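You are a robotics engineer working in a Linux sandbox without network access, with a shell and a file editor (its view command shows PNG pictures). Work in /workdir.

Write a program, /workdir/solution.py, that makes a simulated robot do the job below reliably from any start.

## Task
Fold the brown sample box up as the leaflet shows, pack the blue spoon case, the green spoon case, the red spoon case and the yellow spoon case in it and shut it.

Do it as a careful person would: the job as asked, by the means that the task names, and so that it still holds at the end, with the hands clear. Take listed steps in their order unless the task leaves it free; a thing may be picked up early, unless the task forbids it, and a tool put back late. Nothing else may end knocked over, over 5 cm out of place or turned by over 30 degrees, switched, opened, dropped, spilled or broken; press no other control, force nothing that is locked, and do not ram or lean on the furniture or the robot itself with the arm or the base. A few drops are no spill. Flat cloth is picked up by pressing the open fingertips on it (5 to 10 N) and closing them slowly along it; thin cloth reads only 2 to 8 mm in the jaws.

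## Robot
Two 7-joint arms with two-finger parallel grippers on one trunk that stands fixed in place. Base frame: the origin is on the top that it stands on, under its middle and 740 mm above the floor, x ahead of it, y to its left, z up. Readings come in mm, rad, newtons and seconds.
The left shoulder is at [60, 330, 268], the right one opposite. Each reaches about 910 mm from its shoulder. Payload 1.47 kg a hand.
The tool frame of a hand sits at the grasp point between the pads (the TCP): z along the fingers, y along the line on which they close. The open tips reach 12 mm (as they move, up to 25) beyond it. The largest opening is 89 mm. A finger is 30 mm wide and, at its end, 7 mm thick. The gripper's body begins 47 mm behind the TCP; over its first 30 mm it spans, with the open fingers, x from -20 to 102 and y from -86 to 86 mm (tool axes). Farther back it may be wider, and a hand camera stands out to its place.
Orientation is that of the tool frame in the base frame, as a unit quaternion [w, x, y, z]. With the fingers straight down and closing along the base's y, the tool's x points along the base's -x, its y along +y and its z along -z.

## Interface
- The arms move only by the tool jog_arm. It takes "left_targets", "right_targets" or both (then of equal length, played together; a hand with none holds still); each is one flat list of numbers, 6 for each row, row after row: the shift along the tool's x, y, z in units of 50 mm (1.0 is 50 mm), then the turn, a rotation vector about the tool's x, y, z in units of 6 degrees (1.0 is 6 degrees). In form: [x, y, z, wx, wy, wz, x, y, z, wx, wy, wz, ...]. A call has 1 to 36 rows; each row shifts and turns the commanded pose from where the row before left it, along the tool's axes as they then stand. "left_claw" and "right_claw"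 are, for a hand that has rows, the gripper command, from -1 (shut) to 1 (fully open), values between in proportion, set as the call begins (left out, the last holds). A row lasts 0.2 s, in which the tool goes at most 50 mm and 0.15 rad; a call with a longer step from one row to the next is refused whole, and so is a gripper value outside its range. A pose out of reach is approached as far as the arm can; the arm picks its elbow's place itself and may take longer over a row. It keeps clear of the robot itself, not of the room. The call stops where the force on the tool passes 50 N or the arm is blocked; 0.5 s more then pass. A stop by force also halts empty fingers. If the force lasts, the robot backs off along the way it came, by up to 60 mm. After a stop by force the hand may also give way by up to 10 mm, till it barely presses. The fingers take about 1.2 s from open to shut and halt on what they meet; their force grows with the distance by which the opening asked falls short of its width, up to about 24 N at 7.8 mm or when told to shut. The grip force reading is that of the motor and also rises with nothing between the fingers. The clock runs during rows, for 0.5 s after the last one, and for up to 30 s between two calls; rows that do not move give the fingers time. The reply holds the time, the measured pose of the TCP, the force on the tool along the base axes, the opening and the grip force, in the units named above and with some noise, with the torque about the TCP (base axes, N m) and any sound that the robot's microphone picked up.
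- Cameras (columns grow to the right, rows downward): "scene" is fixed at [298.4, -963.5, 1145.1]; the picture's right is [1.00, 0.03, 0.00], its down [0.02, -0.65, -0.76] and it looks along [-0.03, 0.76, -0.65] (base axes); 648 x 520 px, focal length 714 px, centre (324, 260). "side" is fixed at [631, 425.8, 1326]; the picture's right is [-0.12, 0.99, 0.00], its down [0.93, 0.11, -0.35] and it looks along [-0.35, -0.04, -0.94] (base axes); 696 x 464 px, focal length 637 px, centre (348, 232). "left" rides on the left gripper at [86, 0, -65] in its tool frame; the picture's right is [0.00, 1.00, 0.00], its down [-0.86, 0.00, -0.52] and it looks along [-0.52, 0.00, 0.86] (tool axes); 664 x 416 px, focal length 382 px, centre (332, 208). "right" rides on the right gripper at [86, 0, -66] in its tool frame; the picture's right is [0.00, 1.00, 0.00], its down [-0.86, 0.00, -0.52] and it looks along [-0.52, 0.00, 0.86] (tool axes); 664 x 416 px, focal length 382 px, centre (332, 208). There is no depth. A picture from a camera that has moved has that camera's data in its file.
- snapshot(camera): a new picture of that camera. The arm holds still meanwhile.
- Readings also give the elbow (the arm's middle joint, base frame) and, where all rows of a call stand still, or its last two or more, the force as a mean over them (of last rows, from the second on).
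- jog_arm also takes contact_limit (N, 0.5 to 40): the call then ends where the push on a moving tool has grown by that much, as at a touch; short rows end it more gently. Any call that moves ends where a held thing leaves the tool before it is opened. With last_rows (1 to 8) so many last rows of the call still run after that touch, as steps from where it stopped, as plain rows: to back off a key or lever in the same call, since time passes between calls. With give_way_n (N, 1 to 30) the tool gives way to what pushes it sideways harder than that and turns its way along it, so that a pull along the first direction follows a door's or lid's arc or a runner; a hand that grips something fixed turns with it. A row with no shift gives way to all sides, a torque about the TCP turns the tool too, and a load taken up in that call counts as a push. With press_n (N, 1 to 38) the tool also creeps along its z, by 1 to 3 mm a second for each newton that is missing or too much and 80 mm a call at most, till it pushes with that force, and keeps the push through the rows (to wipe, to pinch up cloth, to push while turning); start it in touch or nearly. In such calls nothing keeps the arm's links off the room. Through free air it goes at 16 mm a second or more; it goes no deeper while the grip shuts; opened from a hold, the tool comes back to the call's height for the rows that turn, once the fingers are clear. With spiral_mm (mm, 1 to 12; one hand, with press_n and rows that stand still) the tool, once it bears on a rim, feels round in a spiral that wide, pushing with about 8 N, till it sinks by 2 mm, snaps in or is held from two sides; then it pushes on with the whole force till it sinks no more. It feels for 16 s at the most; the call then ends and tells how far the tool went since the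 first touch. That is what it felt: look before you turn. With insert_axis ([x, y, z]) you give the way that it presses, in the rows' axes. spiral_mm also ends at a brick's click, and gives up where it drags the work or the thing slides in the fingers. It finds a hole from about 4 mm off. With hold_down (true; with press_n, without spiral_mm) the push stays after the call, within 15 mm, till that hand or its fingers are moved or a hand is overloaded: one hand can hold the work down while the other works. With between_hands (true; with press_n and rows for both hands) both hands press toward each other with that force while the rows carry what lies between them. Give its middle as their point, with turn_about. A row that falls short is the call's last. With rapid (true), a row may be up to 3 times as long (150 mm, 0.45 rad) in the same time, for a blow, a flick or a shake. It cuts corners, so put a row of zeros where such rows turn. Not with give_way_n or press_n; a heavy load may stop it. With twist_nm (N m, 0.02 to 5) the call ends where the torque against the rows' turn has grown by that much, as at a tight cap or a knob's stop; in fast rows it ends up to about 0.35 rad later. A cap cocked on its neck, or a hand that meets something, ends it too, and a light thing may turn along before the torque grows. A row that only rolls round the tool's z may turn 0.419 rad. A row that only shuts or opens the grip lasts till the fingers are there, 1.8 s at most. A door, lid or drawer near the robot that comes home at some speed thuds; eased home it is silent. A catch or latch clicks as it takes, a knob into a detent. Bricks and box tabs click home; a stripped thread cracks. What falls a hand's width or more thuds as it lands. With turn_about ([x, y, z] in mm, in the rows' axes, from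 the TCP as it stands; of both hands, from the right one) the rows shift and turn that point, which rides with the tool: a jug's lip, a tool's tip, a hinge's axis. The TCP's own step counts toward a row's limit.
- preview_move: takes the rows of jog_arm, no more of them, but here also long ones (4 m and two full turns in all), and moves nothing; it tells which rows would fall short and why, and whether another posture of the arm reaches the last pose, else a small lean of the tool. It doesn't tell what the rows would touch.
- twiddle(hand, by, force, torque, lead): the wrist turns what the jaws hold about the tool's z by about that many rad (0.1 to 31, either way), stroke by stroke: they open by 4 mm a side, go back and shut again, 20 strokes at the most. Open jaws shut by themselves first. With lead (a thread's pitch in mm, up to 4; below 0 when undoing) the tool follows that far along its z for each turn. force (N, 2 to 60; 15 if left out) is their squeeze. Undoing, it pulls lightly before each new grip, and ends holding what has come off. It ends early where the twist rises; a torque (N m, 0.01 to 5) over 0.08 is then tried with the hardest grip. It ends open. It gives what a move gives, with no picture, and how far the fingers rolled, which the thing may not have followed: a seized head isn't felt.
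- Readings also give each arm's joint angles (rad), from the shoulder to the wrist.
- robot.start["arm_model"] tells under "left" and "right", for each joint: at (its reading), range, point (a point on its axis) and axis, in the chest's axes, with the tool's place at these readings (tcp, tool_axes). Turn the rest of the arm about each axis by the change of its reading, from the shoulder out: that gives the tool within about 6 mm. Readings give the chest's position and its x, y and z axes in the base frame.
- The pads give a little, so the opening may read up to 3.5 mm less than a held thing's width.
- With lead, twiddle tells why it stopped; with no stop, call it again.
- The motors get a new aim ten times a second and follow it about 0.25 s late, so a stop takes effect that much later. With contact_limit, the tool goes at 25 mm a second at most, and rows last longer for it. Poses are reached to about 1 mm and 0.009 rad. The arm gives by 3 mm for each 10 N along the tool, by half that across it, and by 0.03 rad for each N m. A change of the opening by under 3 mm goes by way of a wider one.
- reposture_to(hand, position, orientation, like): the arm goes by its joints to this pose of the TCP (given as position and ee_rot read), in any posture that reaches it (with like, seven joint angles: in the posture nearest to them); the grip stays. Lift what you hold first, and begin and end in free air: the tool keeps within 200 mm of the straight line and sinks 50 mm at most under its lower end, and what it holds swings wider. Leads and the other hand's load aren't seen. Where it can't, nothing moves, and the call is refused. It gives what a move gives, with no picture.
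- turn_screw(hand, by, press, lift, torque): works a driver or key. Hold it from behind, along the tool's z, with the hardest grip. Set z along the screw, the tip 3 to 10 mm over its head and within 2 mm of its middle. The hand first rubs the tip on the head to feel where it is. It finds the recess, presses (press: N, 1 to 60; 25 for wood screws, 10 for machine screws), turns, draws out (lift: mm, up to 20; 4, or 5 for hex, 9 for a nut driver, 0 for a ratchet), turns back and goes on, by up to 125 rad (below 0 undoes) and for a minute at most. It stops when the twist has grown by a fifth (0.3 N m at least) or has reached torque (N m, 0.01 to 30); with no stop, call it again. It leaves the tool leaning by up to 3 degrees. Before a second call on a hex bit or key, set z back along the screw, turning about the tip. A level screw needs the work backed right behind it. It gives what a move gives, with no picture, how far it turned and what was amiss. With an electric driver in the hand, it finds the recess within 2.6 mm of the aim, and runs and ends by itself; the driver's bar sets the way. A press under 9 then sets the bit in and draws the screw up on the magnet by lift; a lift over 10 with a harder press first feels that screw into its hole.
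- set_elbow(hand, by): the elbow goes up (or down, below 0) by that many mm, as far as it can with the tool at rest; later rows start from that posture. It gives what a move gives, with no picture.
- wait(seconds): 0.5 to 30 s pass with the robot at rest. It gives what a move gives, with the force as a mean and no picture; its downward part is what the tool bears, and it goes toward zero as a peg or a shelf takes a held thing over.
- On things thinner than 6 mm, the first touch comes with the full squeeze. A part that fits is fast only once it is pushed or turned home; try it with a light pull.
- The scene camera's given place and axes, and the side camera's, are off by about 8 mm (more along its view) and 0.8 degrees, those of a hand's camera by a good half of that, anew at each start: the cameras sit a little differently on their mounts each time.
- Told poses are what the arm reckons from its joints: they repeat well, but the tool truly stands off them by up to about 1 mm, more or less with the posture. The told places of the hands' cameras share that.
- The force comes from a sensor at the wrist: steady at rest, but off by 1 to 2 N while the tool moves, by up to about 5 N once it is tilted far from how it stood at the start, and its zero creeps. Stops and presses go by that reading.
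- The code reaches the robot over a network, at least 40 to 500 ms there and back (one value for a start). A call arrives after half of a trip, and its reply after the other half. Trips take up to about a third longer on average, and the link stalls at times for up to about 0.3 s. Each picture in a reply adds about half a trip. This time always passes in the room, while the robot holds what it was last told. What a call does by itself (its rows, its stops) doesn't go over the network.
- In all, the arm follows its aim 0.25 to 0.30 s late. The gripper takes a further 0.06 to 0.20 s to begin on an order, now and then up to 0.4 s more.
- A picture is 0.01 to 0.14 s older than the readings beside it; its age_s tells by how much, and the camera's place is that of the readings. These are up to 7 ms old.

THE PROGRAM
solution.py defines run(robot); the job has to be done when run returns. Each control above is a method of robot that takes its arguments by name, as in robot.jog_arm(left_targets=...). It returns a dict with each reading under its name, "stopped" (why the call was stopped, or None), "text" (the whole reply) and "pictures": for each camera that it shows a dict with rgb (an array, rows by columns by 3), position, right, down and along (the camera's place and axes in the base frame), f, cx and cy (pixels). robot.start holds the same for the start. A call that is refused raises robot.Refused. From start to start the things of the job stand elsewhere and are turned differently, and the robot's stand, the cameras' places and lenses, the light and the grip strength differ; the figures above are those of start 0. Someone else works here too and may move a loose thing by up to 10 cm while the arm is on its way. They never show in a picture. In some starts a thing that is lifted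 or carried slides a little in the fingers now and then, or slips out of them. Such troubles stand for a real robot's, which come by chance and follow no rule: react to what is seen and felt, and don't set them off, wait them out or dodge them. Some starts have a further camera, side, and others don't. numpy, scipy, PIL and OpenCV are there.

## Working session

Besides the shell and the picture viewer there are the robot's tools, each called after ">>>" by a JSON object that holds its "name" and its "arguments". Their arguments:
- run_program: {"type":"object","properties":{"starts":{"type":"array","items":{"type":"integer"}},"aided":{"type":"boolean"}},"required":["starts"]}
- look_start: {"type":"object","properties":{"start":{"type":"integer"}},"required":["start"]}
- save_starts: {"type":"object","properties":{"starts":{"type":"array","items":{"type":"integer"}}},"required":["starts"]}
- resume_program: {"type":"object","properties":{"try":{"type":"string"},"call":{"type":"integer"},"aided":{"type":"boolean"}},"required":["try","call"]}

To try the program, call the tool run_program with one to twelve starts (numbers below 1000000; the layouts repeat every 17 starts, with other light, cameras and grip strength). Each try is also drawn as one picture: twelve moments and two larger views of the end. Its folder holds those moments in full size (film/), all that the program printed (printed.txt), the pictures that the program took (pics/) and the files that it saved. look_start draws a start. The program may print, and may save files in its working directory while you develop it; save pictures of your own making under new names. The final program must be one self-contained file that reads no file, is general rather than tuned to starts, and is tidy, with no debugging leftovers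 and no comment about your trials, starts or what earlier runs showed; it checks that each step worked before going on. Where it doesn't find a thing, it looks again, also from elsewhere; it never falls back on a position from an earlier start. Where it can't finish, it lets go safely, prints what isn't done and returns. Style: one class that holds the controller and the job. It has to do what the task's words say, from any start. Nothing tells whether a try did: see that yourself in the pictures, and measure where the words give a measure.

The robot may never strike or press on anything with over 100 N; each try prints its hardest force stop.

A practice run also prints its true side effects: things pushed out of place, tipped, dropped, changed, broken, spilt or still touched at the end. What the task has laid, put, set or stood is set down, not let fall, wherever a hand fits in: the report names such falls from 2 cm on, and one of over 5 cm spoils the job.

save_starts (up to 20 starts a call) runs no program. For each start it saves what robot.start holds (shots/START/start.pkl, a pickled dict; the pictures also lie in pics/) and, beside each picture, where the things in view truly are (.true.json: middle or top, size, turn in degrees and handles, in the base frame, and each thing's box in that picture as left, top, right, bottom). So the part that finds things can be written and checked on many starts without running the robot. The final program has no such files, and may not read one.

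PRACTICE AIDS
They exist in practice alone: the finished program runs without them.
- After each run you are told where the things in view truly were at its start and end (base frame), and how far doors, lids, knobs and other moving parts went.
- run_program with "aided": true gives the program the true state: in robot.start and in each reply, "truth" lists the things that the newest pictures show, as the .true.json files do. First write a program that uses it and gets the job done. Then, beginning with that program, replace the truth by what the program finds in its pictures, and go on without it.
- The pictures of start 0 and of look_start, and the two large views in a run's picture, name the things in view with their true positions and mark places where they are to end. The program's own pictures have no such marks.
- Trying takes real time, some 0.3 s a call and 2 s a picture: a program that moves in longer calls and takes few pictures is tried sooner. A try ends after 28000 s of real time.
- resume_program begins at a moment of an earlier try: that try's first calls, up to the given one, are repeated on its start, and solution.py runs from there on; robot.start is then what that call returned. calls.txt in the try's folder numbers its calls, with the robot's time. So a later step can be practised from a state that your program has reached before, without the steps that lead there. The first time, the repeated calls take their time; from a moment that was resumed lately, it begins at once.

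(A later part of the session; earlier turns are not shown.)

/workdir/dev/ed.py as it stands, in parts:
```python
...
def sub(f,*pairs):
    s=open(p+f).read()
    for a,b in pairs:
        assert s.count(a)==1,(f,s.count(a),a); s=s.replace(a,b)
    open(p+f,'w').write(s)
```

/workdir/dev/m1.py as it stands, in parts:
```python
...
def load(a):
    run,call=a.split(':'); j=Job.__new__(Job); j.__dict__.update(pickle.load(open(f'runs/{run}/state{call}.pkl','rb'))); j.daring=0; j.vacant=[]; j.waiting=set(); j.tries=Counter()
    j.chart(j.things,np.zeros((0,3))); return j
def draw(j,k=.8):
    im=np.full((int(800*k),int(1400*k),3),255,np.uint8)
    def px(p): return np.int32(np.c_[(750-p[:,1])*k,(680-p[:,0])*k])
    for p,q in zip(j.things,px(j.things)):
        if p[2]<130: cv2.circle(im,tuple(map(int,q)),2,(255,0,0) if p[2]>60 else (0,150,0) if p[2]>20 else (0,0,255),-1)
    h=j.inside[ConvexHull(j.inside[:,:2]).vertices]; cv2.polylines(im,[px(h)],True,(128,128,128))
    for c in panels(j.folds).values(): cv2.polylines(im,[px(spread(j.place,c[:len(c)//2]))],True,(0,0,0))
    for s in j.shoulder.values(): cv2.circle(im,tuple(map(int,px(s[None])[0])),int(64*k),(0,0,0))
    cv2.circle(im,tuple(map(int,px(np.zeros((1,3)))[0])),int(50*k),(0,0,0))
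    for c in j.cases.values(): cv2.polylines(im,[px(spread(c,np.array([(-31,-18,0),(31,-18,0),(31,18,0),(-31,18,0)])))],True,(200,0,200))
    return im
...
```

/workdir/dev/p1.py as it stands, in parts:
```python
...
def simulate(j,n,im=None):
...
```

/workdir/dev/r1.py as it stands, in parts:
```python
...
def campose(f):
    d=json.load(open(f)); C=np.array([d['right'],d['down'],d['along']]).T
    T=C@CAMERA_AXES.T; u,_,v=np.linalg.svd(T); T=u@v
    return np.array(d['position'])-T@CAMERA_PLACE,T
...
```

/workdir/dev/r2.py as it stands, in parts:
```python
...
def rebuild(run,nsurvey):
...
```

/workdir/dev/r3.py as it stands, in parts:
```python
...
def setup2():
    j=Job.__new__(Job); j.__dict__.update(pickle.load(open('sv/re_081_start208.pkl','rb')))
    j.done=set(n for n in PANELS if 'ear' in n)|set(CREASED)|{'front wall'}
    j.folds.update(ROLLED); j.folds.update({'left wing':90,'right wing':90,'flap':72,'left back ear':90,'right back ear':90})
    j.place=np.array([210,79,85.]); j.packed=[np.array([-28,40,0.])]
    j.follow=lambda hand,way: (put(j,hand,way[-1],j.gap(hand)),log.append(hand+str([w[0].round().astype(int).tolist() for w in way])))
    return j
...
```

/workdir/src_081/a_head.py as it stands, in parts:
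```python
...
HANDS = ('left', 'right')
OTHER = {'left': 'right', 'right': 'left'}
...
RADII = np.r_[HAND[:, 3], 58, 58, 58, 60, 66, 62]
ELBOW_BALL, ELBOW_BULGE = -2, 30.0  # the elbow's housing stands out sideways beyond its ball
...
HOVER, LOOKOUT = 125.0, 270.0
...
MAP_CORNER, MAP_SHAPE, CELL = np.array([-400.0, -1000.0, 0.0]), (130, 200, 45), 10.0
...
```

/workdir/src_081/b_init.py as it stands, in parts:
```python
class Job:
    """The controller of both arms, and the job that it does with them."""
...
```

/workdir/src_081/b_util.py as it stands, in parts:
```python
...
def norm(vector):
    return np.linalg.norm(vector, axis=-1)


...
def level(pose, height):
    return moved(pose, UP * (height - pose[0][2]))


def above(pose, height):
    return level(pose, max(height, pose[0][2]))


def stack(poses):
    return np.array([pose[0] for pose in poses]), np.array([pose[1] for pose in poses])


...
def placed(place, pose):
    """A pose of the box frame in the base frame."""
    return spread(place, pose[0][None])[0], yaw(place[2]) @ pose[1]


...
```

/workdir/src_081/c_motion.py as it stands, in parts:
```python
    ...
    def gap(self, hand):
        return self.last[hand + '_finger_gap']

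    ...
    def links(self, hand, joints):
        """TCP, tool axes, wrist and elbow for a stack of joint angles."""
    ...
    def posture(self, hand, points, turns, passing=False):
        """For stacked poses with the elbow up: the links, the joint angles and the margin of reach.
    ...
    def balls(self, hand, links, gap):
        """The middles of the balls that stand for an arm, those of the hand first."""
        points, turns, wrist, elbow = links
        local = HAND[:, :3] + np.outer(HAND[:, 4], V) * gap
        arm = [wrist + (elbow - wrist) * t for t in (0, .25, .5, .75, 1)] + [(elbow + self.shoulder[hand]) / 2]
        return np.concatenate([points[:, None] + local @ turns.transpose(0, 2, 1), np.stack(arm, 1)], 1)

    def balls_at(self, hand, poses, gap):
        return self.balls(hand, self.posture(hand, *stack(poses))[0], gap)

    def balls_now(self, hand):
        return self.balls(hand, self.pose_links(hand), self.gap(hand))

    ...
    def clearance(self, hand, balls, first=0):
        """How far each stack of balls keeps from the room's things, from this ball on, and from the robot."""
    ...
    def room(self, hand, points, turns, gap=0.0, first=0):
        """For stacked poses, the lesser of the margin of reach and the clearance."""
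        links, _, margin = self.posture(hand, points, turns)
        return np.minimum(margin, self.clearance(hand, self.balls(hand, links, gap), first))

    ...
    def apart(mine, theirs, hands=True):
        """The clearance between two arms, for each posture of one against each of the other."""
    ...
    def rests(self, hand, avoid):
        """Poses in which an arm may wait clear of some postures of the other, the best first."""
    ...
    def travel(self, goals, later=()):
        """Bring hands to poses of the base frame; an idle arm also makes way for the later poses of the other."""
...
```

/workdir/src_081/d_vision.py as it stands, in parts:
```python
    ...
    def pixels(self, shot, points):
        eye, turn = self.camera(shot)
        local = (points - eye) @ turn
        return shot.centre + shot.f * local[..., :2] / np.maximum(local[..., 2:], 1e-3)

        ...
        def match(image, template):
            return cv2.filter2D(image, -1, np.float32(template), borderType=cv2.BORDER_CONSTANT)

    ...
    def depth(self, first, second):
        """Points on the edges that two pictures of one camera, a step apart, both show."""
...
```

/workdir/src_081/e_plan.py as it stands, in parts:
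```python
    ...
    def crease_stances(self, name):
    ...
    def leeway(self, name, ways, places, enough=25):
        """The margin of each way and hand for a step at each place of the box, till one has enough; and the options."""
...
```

View /workdir/v/m.png

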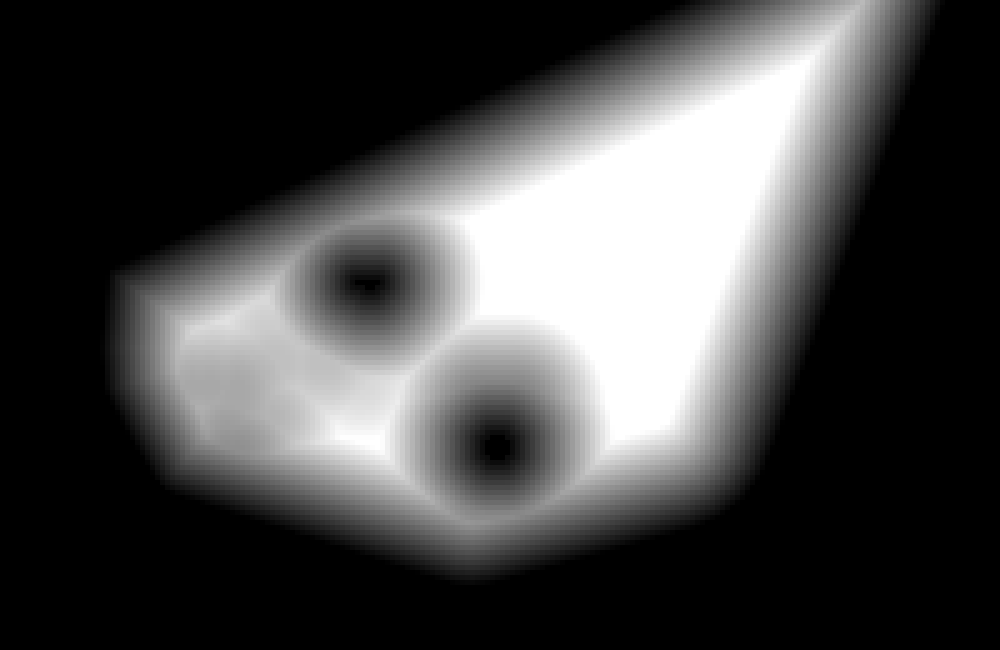

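```bash
cd /workdir && sed -n '/def depth/,/def robot_parts/p' src/d_vision.py && cat > dev/r5.py <<'EOF'
from r2 import *
keep={}
mr=Job.map_room
def m2(self,triples): keep['t']=triples; return mr(self,triples)
Job.map_room=m2
ch=Job.chart
def c2(self,p,i): keep['things']=p; return ch(self,p,i)
Job.chart=c2
j=rebuild('081_start208',8)
pickle.dump((j.__dict__,keep),open('sv/re208b.pkl','wb'))
T=keep['things']; s=T[(norm(T[:,:2]-(335,260))<70)&(T[:,2]>30)]; print(len(s),s.min(0),s.max(0))
for n,(m,*o) in enumerate(keep['t']):
    for k,x in enumerate(o):
        P=j.depth(m,x); s=P[(norm(P[:,:2]-(335,260))<60)&(P[:,2]>30)]
        if len(s)>5:
            print(n,k,m.hand,m.eye.round(),len(s),s.min(0).round(),s.max(0).round())
            im=m.rgb.copy()
            for p in j.pixels(m,s): cv2.circle(im,tuple(map(int,p)),1,(255,0,0),-1)
            cv2.imwrite(f'v/g{n}_{k}.png',np.concatenate([im,x.rgb],1)[...,::-1])
EOF
time python dev/r5.py
```

```text
    def depth(self, first, second):
        """Points on the edges that two pictures of one camera, a step apart, both show."""
        (eye, turn), (other_eye, other_turn) = self.camera(first), self.camera(second)
        across = unit(other_eye - eye)
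        common = axes(turn[:, 2] - across * dot(turn[:, 2], across), across)
        size = first.hidden.shape[::-1] if abs(dot(across, turn[:, 0])) > .7 else first.hidden.shape
        lens, level_lens = (np.array([[first.f, 0, x], [0, first.f, y], [0, 0, 1]])
                            for x, y in (first.centre, np.divide(size, 2)))
        warps = [level_lens @ common.T @ own @ np.linalg.inv(lens) for own in (turn, other_turn)]
        greys = [cv2.GaussianBlur(cv2.cvtColor(shot.rgb, cv2.COLOR_RGB2GRAY), (0, 0), .9) for shot in (first, second)]
        greys = [cv2.warpPerspective(*pair, size, borderMode=cv2.BORDER_REPLICATE) for pair in zip(greys, warps)]
        matcher = cv2.StereoSGBM_create(0, 160, 7, P1=200, P2=800, disp12MaxDiff=1, preFilterCap=63,
                                        uniquenessRatio=25, speckleWindowSize=60, speckleRange=1)
        shifts = matcher.compute(*(np.pad(grey, ((0, 0), (160, 0)), 'edge') for grey in greys))[:, 160:] / 16
        slope_x, slope_y = (abs(cv2.Sobel(greys[0], cv2.CV_32F, *order)) / 8 for order in ((1, 0), (0, 1)))
        hidden, other_hidden = (cv2.warpPerspective(np.uint8(shot.hidden), warp, size, borderValue=1)
                                for shot, warp in zip((first, second), warps))
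        y, x = np.nonzero((shifts > 20) & (slope_x > 2.2) & (slope_x > .6 * slope_y) & (hidden == 0))
        matched = np.int32(x - shifts[y, x])
        keep = (matched > 6) & (other_hidden[y, np.maximum(matched, 0)] == 0)
        y, x = y[keep], x[keep]
        rays = np.c_[x, y, np.ones(len(x))] @ np.linalg.inv(level_lens).T @ common.T
        points = eye + rays * (first.f * norm(other_eye - eye) / shifts[y, x])[:, None]
        return points[(points[:, 2] > -12) & (norm(points - eye) < 700)]

    def robot_parts(self):
0.8449971981510005
0.9793702497285559
504 [319.1 244.2 163. ] [330.8 280.8 523.4]
7 0 right [351. 114. 336.] 345 [289. 239.  31.] [332. 283. 184.]
11 1 right [375.  58. 336.] 45 [364. 229.  91.] [387. 279. 158.]
real	0m25.389s
user	0m25.998s
sys	0m0.412s
```

View /workdir/v/g7_0.png

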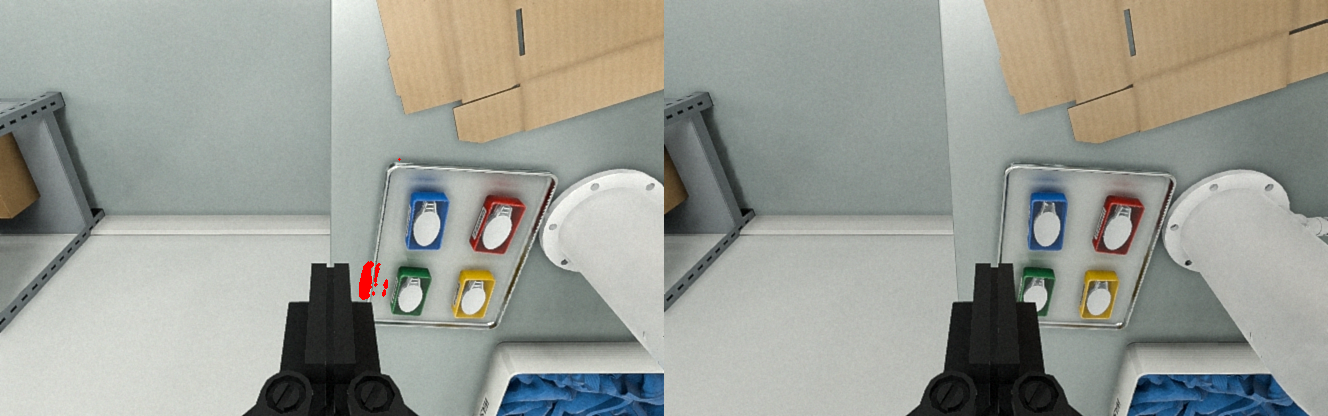

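```bash
cd /workdir && head -20 dev/v3.py && cp solution.py /tmp/sol081.py && python - <<'EOF'
exec(open('dev/ed.py').read())
sub('d_vision.py',("""        matched = np.int32(x - shifts[y, x])
        keep = (matched > 6) & (other_hidden[y, np.maximum(matched, 0)] == 0)
        y, x = y[keep], x[keep]
        rays = np.c_[x, y, np.ones(len(x))] @ np.linalg.inv(level_lens).T @ common.T
        points = eye + rays * (first.f * norm(other_eye - eye) / shifts[y, x])[:, None]
        return points[(points[:, 2] > -12) & (norm(points - eye) < 700)]
""","""        rays = np.c_[x, y, np.ones(len(x))] @ np.linalg.inv(level_lens).T @ common.T
        base = first.f * norm(other_eye - eye)
        points = eye + rays * (base / shifts[y, x])[:, None]
        # An edge on the table that the second picture hides would find a false match, so that spot must show too.
        matched = np.int32(x - [shifts[y, x], base * np.maximum(-rays[:, 2], 0) / eye[2]])
        shown = np.all((matched > 6) & (other_hidden[y, np.maximum(matched, 0)] == 0), axis=0)
        return points[shown & (points[:, 2] > -12) & (norm(points - eye) < 700)]
"""))
EOF
cat build.sh; cat dev/ed.py; head -12 dev/v*.py | grep -n "import" | head
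```

```text
from v1 import *
def mapim(j,pts=None,k=.42):
    im=np.full((int(1300*k),int(2000*k),3),255,np.uint8)
    def px(p): return np.int32(np.c_[(1000-p[:,1])*k,(900-p[:,0])*k])
    g=MAP_CORNER[:2]+CELL*grid(*map(range,MAP_SHAPE[:2])).reshape(-1,2)
    for x,y in px(g[(j.field[:,:,44].ravel()<=0)&(np.arange(len(g))%3==0)]): cv2.circle(im,(x,y),0,(0,0,0),-1)
    for x,y in px(g[(j.support(g)<0)]): cv2.circle(im,(x+2,y+2),0,(0,160,255),-1)
    if pts is not None:
        for x,y in px(pts): cv2.circle(im,(x,y),0,(190,190,190),-1)
    t=j.things[np.argsort(j.things[:,2])]
    for (x,y),z in zip(px(t),t[:,2]): cv2.circle(im,(x,y),1,(0,170,0) if z<20 else (0,0,255) if z<60 else (255,140,0) if z<150 else (255,0,0),-1)
    for c in panels(j.folds).values(): cv2.polylines(im,[px(spread(j.place,c[:len(c)//2]))],True,(140,90,30))
    for sh in j.shoulder.values(): cv2.circle(im,tuple(px(sh[None])[0]),int(66*k),(0,0,0))
    for n in ('box leaflet','steel tray','laundry basket'):
        if n in j.T:
            t=j.T[n]; s=np.array(t['size'])/2; c=spread((*t['centre'][:2],t['yaw']),np.array([(a*s[0],b*s[1],0) for a,b in ((1,1),(1,-1),(-1,-1),(-1,1))])); cv2.polylines(im,[px(c)],True,(200,0,200))
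    return im[int(130*k):int(1230*k),int(100*k):int(1900*k)]
if __name__=='__main__':
  ims=[]
  for n in map(int,sys.argv[1:]):
#!/bin/bash
cat src/a_head.py src/b_util.py src/b_init.py src/c_motion.py src/d_vision.py src/e_plan.py src/f_ops.py src/g_job.py ${@:-src/h_run.py} > solution.py
p='/workdir/src/'
def sub(f,*pairs):
    s=open(p+f).read()
    for a,b in pairs:
        assert s.count(a)==1,(f,s.count(a),a); s=s.replace(a,b)
    open(p+f,'w').write(s)
2:import sys,pickle,json,time,glob; sys.path.insert(0,'.')
3:import numpy as np, cv2
4:import solution as S
5:from solution import *
16:from v1 import *
30:from v1 import *
44:from p1 import *
```

```bash
cd /workdir && ./build.sh && cat > dev/r6.py <<'EOF'
from r2 import *
import importlib.util,re
sp=importlib.util.spec_from_file_location('old','/tmp/sol081.py'); old=importlib.util.module_from_spec(sp); sp.loader.exec_module(old)
keep={}
mr=Job.map_room
def m2(self,triples):
    keep['n']=keep.get('n',0)+1
    if keep['n']%2==0: keep['t']=triples; return mr(self,triples)
Job.map_room=m2
ch=Job.chart
def c2(self,p,i): self.things=p; return ch(self,p,i)
Job.chart=c2
new=Job.depth
for s in sys.argv[1:]:
    run='081_start'+s
    seq=''.join(l.split()[3][0] for l in open(f'runs/{run}/calls.txt').read().splitlines()[:130])
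    n=len(re.findall('sjsjs',re.match(r'([jr]*sjsjs)*',seq)[0]))
    Job.depth=old.Job.depth; j=rebuild(run,n-4); a=draw(j,.45); 
    Job.depth=new; mr(j,keep['t']); b=draw(j,.45)
    cv2.putText(a,s,(5,25),0,1,(0,0,0),2); cv2.imwrite(f'v/cmp{s}.png',np.concatenate([a,b],1)[...,::-1])
    pickle.dump(j.__dict__,open(f'sv/re_{run}.pkl','wb')); print(s,n,j.table.round(1).tolist(),flush=True)
EOF
sed -i 's/if p\[2\]<130: cv2.circle/if p[2]<230: cv2.circle/' dev/m1.py
export OMP_NUM_THREADS=1; (python dev/r6.py 208 212 213 > /tmp/a.log 2>&1 &  python dev/r6.py 216 206 200 > /tmp/b.log 2>&1; wait); cat /tmp/a.log /tmp/b.log; python -c "
import cv2,numpy as np
cv2.imwrite('v/m.png',np.concatenate([cv2.imread(f'v/cmp{s}.png') for s in (208,216,212)]))
cv2.imwrite('v/m2.png',np.concatenate([cv2.imread(f'v/cmp{s}.png') for s in (213,206,200)]))"
```

```text
0.8449971981510005
0.9793702497285559
208 12 [[-1.0, -0.0, 354.0], [-1.0, -0.0, 342.0], [0.0, 1.0, 594.0]]
0.6840634169082297
0.8863013698630137
212 9 [[-0.0, -1.0, 494.0], [1.0, 0.0, 106.0]]
0.6776898507065768
0.9216783216783216
213 11 [[-0.0, -1.0, 494.0], [1.0, -0.0, 98.0]]
0.9256056478343616
0.9599636032757052
216 11 [[1.0, 0.0, 46.0], [-1.0, -0.0, 750.0]]
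0.9535390951771987
0.9631949882537196
206 11 [[0.7, 0.7, 250.0], [-0.7, -0.7, 554.0]]
0.8825235938206534
0.9168724279835391
200 12 [[-1.0, -0.0, 350.0], [0.0, 1.0, 594.0]]
```

View /workdir/v/m.png

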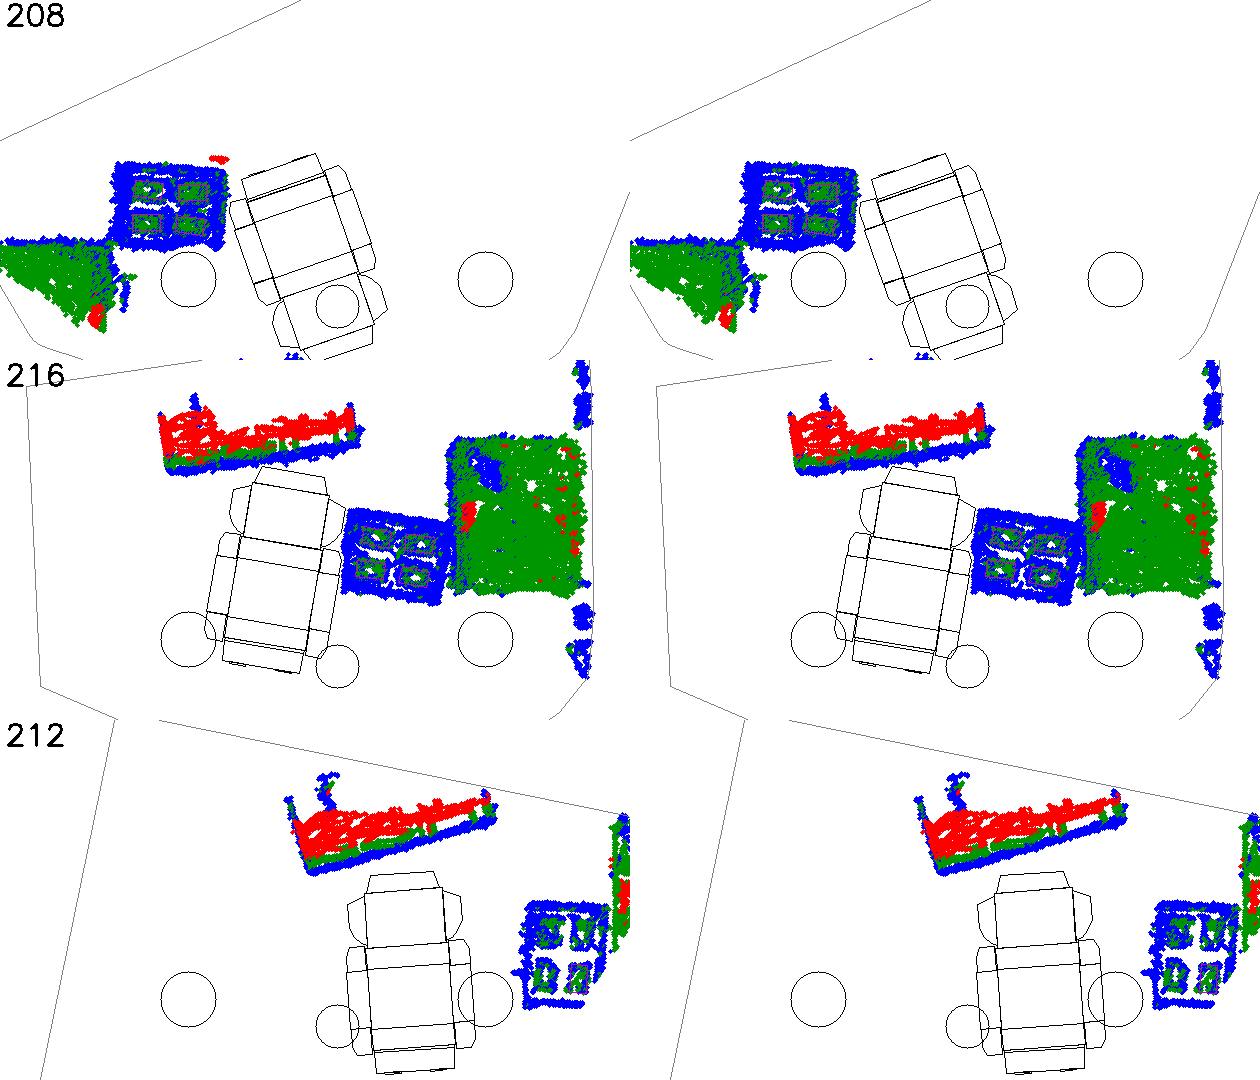

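View /workdir/v/m2.png

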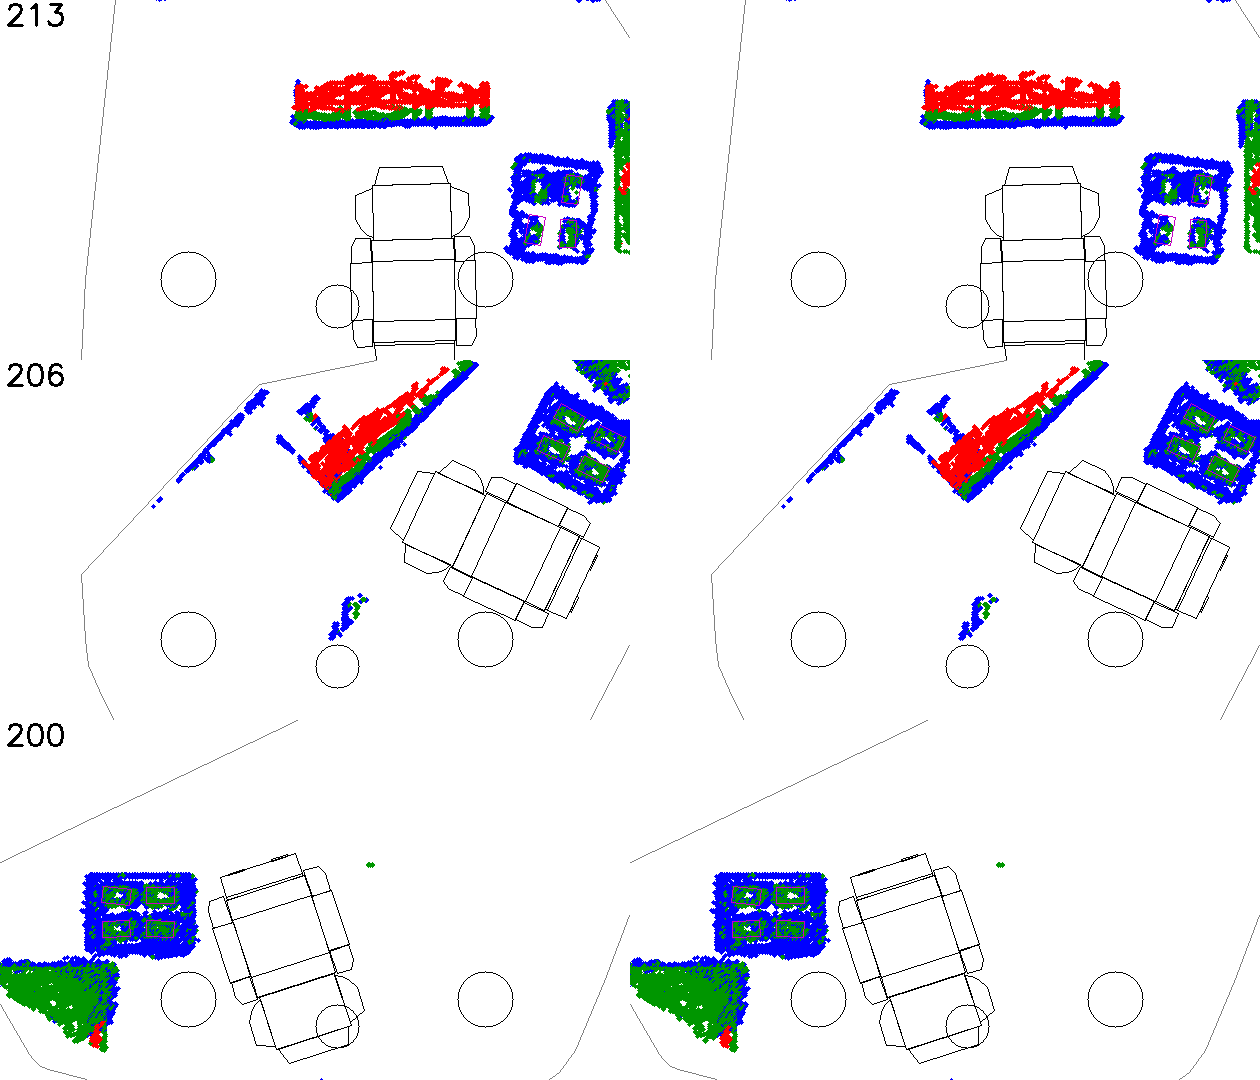

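```bash
cd /workdir && export OMP_NUM_THREADS=1 && cat > dev/r7.py <<'EOF'
from r1 import *
def re(s):
    j=Job.__new__(Job); j.__dict__.update(pickle.load(open(f'sv/re_081_start{s}.pkl','rb'))); return j
if __name__=='__main__':
  for s in sys.argv[1:]:
    j=re(s); print(j.place); simulate(j,s)
EOF
(timeout 100 python dev/r7.py 216 > /tmp/a.log 2>&1 &
python dev/r3.py > /dev/null 2>&1 &
python - <<'EOF'
import json,glob,os,numpy as np
fs=sorted(glob.glob('runs/081_start216/pics/*.json'),key=lambda f:int(os.path.basename(f).split('_')[0]))
out=[]
for f in fs[36:]:
    d=json.load(open(f)); out.append(os.path.basename(f)[:-5].replace('_right','r').replace('_left','l')+':%d,%d,%d'%tuple(d['position']))
print(len(out)); print(' '.join(out[:170]))
EOF
wait); cat /tmp/a.log
```

```text
518
084r:361,308,313 087r:336,200,192 107r:286,227,338 109l:-75,141,335 112l:-53,181,336 114l:-109,161,312 117r:343,25,337 120r:304,3,337 122r:361,-7,314 124r:423,142,337 126r:446,104,337 128r:456,162,314 132r:305,217,192 158r:280,345,337 160l:-44,73,335 162l:-82,96,335 164l:-64,44,314 167l:-45,77,337 169l:-84,100,337 171l:-63,44,313 173r:291,75,337 175r:253,52,337 177r:311,42,314 180r:423,194,337 182r:446,154,337 184r:457,213,314 188r:285,328,192 209r:286,402,265 212r:286,396,192 236r:311,270,337 240r:316,286,192 257r:291,262,338 260r:302,265,191 279r:277,215,337 282r:290,224,192 309r:291,400,265 312r:292,373,191 339r:216,223,338 342r:249,236,191 359r:224,212,337 363l:-63,44,336 364r:223,212,337 366r:234,215,191 385r:308,266,337 389r:283,263,192 406r:308,313,337 410r:302,311,192 425r:300,336,337 429r:303,332,192 445r:277,383,217 448r:286,375,192 466r:285,400,241 469r:287,399,191 494r:312,224,337 498r:315,245,192 512r:340,221,338 517l:-63,44,336 518r:340,221,337 520r:333,226,192 537r:283,276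,336 540r:301,265,192 561r:301,341,337 564r:303,330,192 583r:302,404,241 586r:302,397,192 615r:276,220,334 618r:296,243,192 635r:271,242,337 639l:-63,44,336 640r:271,243,337 642r:281,243,192 659r:307,293,338 662r:299,287,192 677r:299,313,337 680r:301,308,192 700r:301,385,288 703r:302,376,192 727r:327,226,337 730r:327,242,192 755r:301,418,193 758r:312,392,192 785r:338,217,338 788r:337,242,192 813r:313,418,193 816r:321,393,193 842r:247,242,338 846l:-63,44,336 847r:247,242,337 849r:277,260,192 868r:301,359,338 871r:294,349,191 892r:320,224,337 895r:314,250,191 916r:314,401,241 919r:315,379,192 944r:315,229,338 947r:319,255,191 967r:320,405,217 970r:320,382,192 987r:320,408,192 990r:322,402,192 1014r:304,253,337 1017r:314,269,192 1039r:315,394,265 1042r:318,380,192 1057r:317,406,216 1060r:320,402,192 1085r:301,251,338 1088l:-63,44,336 1089r:301,252,337 1092r:310,268,191 1109r:285,318,241 1112r:297,307,193 1128r:296,358,240 1131r:299,352,192 1155r:349,227,338 1158r:339,254,192 1181r:314,404,216 1184r:328,376,193 1210r:328,227,337 1213r:332,247,192 1238r:307,398,265 1241r:324,365,192 1267r:349,215,336 1270r:342,244,192 1294r:316,392,242 1297r:334,361,193 1314r:309,413,193 1317r:320,402,192 1341r:347,227,338 1344r:339,261,191 1363r:340,212,338 1366r:339,218,192 1386r:265,219,337 1389r:294,211,192 1405r:270,210,338 1408r:280,208,191 1422r:254,207,337 1425r:267,204,192 1442r:367,204,338 1446l:-63,44,336 1447r:367,204,337 1449r:340,217,192 1465r:316,266,337 1469r:325,254,191 1484r:300,279,338 1487r:311,271,192 1506r:311,346,336 1509r:316,334,193 1525r:315,409,193 1528r:318,395,192 1552r:269,245,337 1555r:281,261,192 1574r:257,211,337 1578l:-63,44,336 1579r:257,211,336 1581r:260,216,192 1597r:286,266,338 1600r:282,259,192 1618r:307,260,337 1621r:300,264,191 1637r:325,314,338 1640r:321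,309,191 1655r:322,336,337 1658r:322,331,191 1680r:347,232,337 1683r:338,255,192 1707r:338,381,264 1710r:346,360,192 1734r:345,236,338
[160.6 143.  170.4]
216 LWl13 g6 >r17(61,143,90) LSr23 g9 >r15(238,197,-41) RSl25 LFEr34 g24 >r5(234,169,-2) LBEr24 RFEr20 g31 >r10(209,372,39) g30 >r3(261,420,27) g25 >l18(283,318,-72) RBEl36 FWr10 g28 >l7(332,444,-22) g19 >l17(306,296,99) RWl15 Fr27 Br26 Gr31 Rl12 Yr2 g15 >l19(305,423,-30) g28 >l14(308,100,-90) BWl7 Ll6 43s
```

View /workdir/runs/081_start216/film.png

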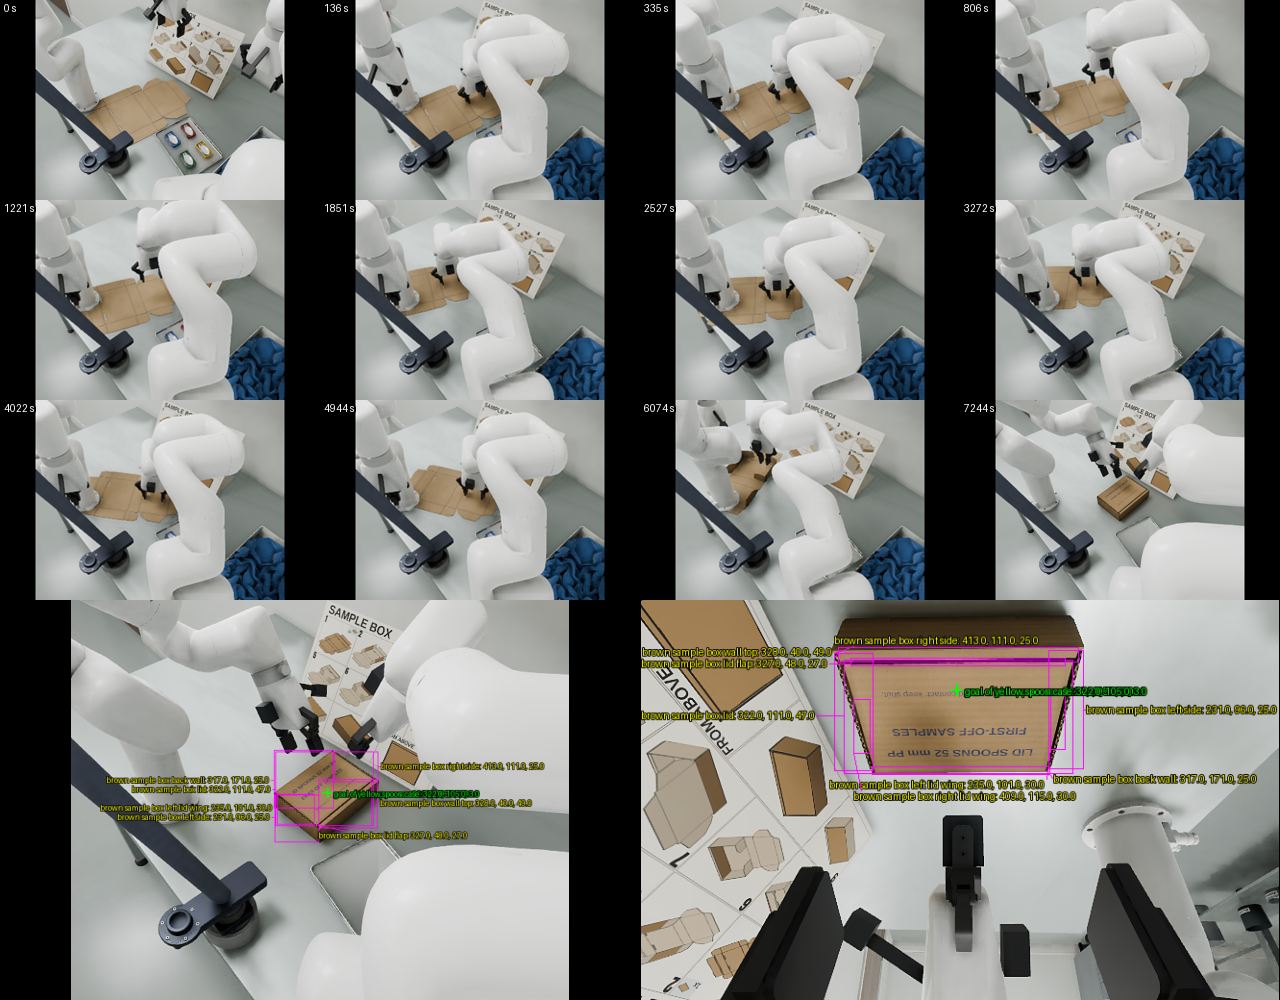

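```bash
cd /workdir && export OMP_NUM_THREADS=1 && cat > dev/r8.py <<'EOF'
from r7 import *
j=re(216)
j.follow=lambda hand,way: (put(j,hand,way[-1],j.gap(hand)),log.append(hand+str([w[0].round().astype(int).tolist() for w in way])))
P='runs/081_start216/pics/'
import glob,os
fs=sorted(glob.glob(P+'*.json'),key=lambda f:int(os.path.basename(f).split('_')[0]))
for f in fs[3:38:1]:
    if 'left' in f or 'right' in f:
        p=campose(f); h='left' if 'left' in f else 'right'
        print(os.path.basename(f),p[0].round(),j.posture(h,*stack([p]))[1][0].round(2),j.room(h,*stack([p])).round()) if h=='left' else 0
for lf in ('114_left','164_left','171_left','363_left'):
  L=campose(P+lf+'.json'); R=campose(P+'364_right.json')
  print(lf,L[0].round(),j.posture('left',*stack([L]))[1][0].round(2),j.room('left',*stack([L])))
  name='left wing'; ways=j.crease_stances(name); M,O=j.leeway(name,ways,j.place[None],99)
  for m,(way,hand) in zip(M[:,0],O):
    if m<=0: continue
    put(j,'left',L,0); put(j,'right',R,0); log.clear()
    goals={n: placed(j.place, above(poses[0], HOVER)) for n, poses in ((hand, way.work), (OTHER[hand], way.hold))}
    try: j.travel(goals); ok='ok'
    except NoWay: ok='NOWAY'
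    print('   ',hand,m.round(),ok,log,j.posture('left',*stack([goals['left']]))[1][0].round(2))
EOF
timeout 200 python dev/r8.py; grep -n "reposture" runs/081_start216/calls.txt | head -40 | tr '\n' ' '
```

```text
004_left.json [248.  -1. 270.] [ 1.1 -0.3  0.   2.2  0.   1.2 -2.1] [81.]
006_left.json [248.  44. 270.] [ 1.  -0.5  0.   2.4  0.   1.2 -2.2] [63.]
008_left.json [210.  -1. 248.] [ 1.1 -0.4  0.   2.4  0.   1.2 -2. ] [71.]
011_left.json [400. 349. 270.] [-0.1 -0.5  0.   2.4  0.   1.2 -0.1] [-19.]
013_left.json [400. 304. 271.] [ 0.1 -0.5  0.   2.4  0.   1.2  0.1] [-18.]
015_left.json [439. 349. 248.] [-0.1 -0.3  0.   2.3  0.   1.1 -0.1] [-26.]
024_left.json [450. 299. 271.] [ 0.1 -0.3  0.   2.2  0.   1.2 -1. ] [-10.]
027_left.json [411. 276. 271.] [ 0.1 -0.4  0.   2.3  0.   1.2 -0.9] [29.]
029_left.json [469. 266. 247.] [ 0.2 -0.2  0.   2.2  0.   1.1 -0.9] [-19.]
054_left.json [450. 449. 271.] [-0.3 -0.2  0.   2.2 -0.   1.2  0.2] [21.]
056_left.json [472. 410. 271.] [-0.2 -0.2  0.   2.1 -0.   1.2  0.3] [-23.]
058_left.json [483. 469. 248.] [-0.3 -0.1  0.   2.1 -0.   1.1  0.2] [30.]
064_left.json [ -1.  99. 271.] [ 1.8 -0.9  0.   2.6 -0.   1.4 -1.8] [30.]
066_left.json [ 21. 138. 271.] [ 1.8 -1.   0.   2.7 -0.   1.5 -1.9] [19.]
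068_left.json [-35. 118. 247.] [ 2.  -0.9  0.   2.7 -0.   1.4 -1.7] [28.]
114_left [-35. 119. 247.] [ 2.  -0.9  0.   2.7  0.   1.4 -1.7] [28.9]
    left 13.0 NOWAY [] [ 0.3 -0.4  0.   2.7 -0.   0.8  0.1]
    left 13.0 NOWAY [] [ 0.3 -0.4  0.   2.7 -0.   0.8  0.1]
164_left [-22. 119. 249.] [ 1.9 -0.9  0.   2.7 -0.   1.4 -0.1] [29.2]
    left 13.0 NOWAY [] [ 0.3 -0.4  0.   2.7 -0.   0.8  0.1]
    left 13.0 NOWAY [] [ 0.3 -0.4  0.   2.7 -0.   0.8  0.1]
171_left [-21. 119. 248.] [ 1.9 -0.9  0.   2.7 -0.   1.4 -0.2] [28.3]
    left 13.0 NOWAY [] [ 0.3 -0.4  0.   2.7 -0.   0.8  0.1]
    left 13.0 NOWAY [] [ 0.3 -0.4  0.   2.7 -0.   0.8  0.1]
363_left [-21. 119. 271.] [ 1.9 -0.9  0.   2.6 -0.   1.4 -0.1] [28.6]
    left 13.0 NOWAY [] [ 0.3 -0.4  0.   2.7 -0.   0.8  0.1]
    left 13.0 NOWAY [] [ 0.3 -0.4  0.   2.7 -0.   0.8  0.1]
2:2 5.2 s reposture_to 8:8 11.1 s reposture_to 14:14 17.7 s reposture_to 20:20 22.5 s reposture_to 26:26 27.4 s reposture_to 32:32 34.9 s reposture_to 38:38 43.8 s reposture_to 44:44 48.4 s reposture_to 45:45 49.8 s reposture_to 52:52 72.7 s reposture_to 53:53 76.2 s reposture_to 59:59 82.0 s reposture_to 60:60 88.5 s reposture_to 66:66 95.1 s reposture_to 72:72 118.9 s reposture_to 91:91 150.8 s reposture_to 97:97 155.7 s reposture_to 98:98 159.3 s reposture_to 104:104 164.9 s reposture_to 111:111 173.0 s reposture_to 136:136 208.7 s reposture_to 148:148 221.0 s reposture_to 154:154 226.7 s reposture_to 161:161 240.1 s reposture_to 208:208 318.2 s reposture_to 227:227 348.9 s reposture_to 247:247 386.4 s reposture_to 275:275 433.2 s reposture_to 303:303 476.7 s reposture_to 326:326 511.0 s reposture_to 347:347 551.6 s reposture_to 367:367 582.3 s reposture_to 385:385 617.0 s reposture_to 451:451 725.8 s reposture_to 472:472 770.3 s reposture_to 492:492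 802.9 s reposture_to 515:515 845.4 s reposture_to 567:567 930.7 s reposture_to 590:590 978.1 s reposture_to 609:609 1007.7 s reposture_to 
```

```bash
cd /workdir && export OMP_NUM_THREADS=1 && cat > dev/r9.py <<'EOF'
from r7 import *
j=re(216)
j.follow=lambda hand,way: (put(j,hand,way[-1],j.gap(hand)),log.append(hand+str([w[0].round().astype(int).tolist() for w in way])))
P='runs/081_start216/pics/'
L=campose(P+'363_left.json'); R=campose(P+'364_right.json')
name='left wing'; ways=j.crease_stances(name); M,O=j.leeway(name,ways,j.place[None],99)
way,hand=O[M[:-1,0].argmax()]
put(j,'left',L,0); put(j,'right',R,0)
goals={n: placed(j.place, above(poses[0], HOVER)) for n, poses in ((hand, way.work), (OTHER[hand], way.hold))}
route=j.route
def rr(h,s,q,goal,o):
    w=route(h,s,q,goal,o); print(h,s[0].round(),goal[0].round(),bool(w)); return w
j.route=rr
print(R[0],{k:v[0] for k,v in goals.items()})
try: j.travel(goals)
except NoWay: print('no')
for h in HANDS: print(h,[p[0] for p in j.rests(h,j.balls_now(OTHER[h]))])
g=goals['left']
for z in (125,190,270):
    q=j.posture('left',*stack([level(L,z),level(g,z)]))[1]
    K=j.links('left',np.linspace(*q,12)); B=j.balls('left',K,0)
    cells=np.moveaxis((B-MAP_CORNER)/CELL,-1,0); c=ndimage.map_coordinates(j.field,cells,order=1,mode='nearest')-RADII; c[:,ELBOW_BALL]-=ELBOW_BULGE
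    print(z,j.clearance('left',B).round(), c.argmin(1), j.apart(B,j.balls_now('right'))[:,0].round(), j.apart(B,j.balls_at('right',[goals['right']],0))[:,0].round())
    print(B[np.arange(12),c.argmin(1)].round().astype(int).tolist())
EOF
timeout 200 python dev/r9.py
```

```text
[200.5 129.6 272.1] {'left': array([366.4, 250.2, 125. ]), 'right': array([333.2,  53.7, 125. ])}
left [-21. 119. 271.] [366. 250. 125.] False
right [201. 130. 272.] [333.  54. 125.] True
left [-21. 119. 271.] [366. 250. 125.] False
left [-21. 119. 271.] [379. 416. 250.] False
left [-21. 119. 271.] [379. 416. 250.] False
right [201. 130. 272.] [260.  17. 250.] True
left [-21. 119. 271.] [366. 250. 125.] False
right [201. 130. 272.] [260.  17. 250.] True
right [260.  17. 250.] [333.  54. 125.] True
left [-21. 119. 271.] [366. 250. 125.] False
left [-21. 119. 271.] [379. 416. 250.] False
left [-21. 119. 271.] [379. 416. 250.] False
right [201. 130. 272.] [260.  17. 250.] True
left [-21. 119. 271.] [379. 416. 250.] False
right [201. 130. 272.] [260.  17. 250.] True
left [-21. 119. 271.] [379. 416. 250.] False
no
left [array([378.7, 415.7, 250. ])]
right [array([163.4,  56.7, 250. ])]
125 [ 29. -21. -18.  36.  52.  44.  41.  42.  47.  55.  61.  20.] [12 12 12 12 20 20 20 20 20 20 12 12] [ 95.  71.  46.  19.  -9. -45. -58. -56. -65. -52. -30.   2.] [192. 157. 120.  82.  45.  12. -20. -34. -25.  35.  74. 118.]
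[[-67, 40, 207], [-21, 16, 209], [29, -1, 211], [83, -10, 212], [28, 459, 534], [12, 443, 539], [1, 426, 544], [-5, 407, 548], [-8, 389, 552], [-6, 372, 555], [429, 177, 209], [457, 235, 207]]
190 [ 29. -21. -18.  36.  34.  23.  16.  14.  16.  21.  30.  20.] [12 12 12 12 20 20 20 20 20 20 20 12] [102.  79.  52.  20.  -8. -33. -56. -56. -37.  -6.  14.  34.] [199. 165. 128.  91.  56.  28.   7. -30.  -3.  50.  83. 126.]
[[-67, 40, 272], [-21, 16, 274], [29, -1, 275], [83, -10, 276], [21, 487, 518], [1, 471, 524], [-15, 452, 529], [-26, 431, 534], [-33, 411, 539], [-35, 390, 544], [-34, 371, 548], [457, 235, 272]]
270 [ 29. -21. -18.  36.  29.  16.   7.   3.   3.   7.  14.  20.] [12 12 12 12 20 20 20 20 20 20 20 12] [ 97.  68.  31.  -7. -46. -74. -62. -63. -43. -11.  24.  56.] [220. 188. 143.  95.  50.   5.  -9. -17.  18.  73. 106. 146.]
[[-67, 40, 352], [-21, 15, 354], [29, -1, 355], [83, -10, 355], [19, 495, 513], [-3, 479, 518], [-20, 461, 523], [-34, 441, 528], [-43, 419, 533], [-48, 398, 537], [-49, 377, 541], [457, 235, 352]]
```

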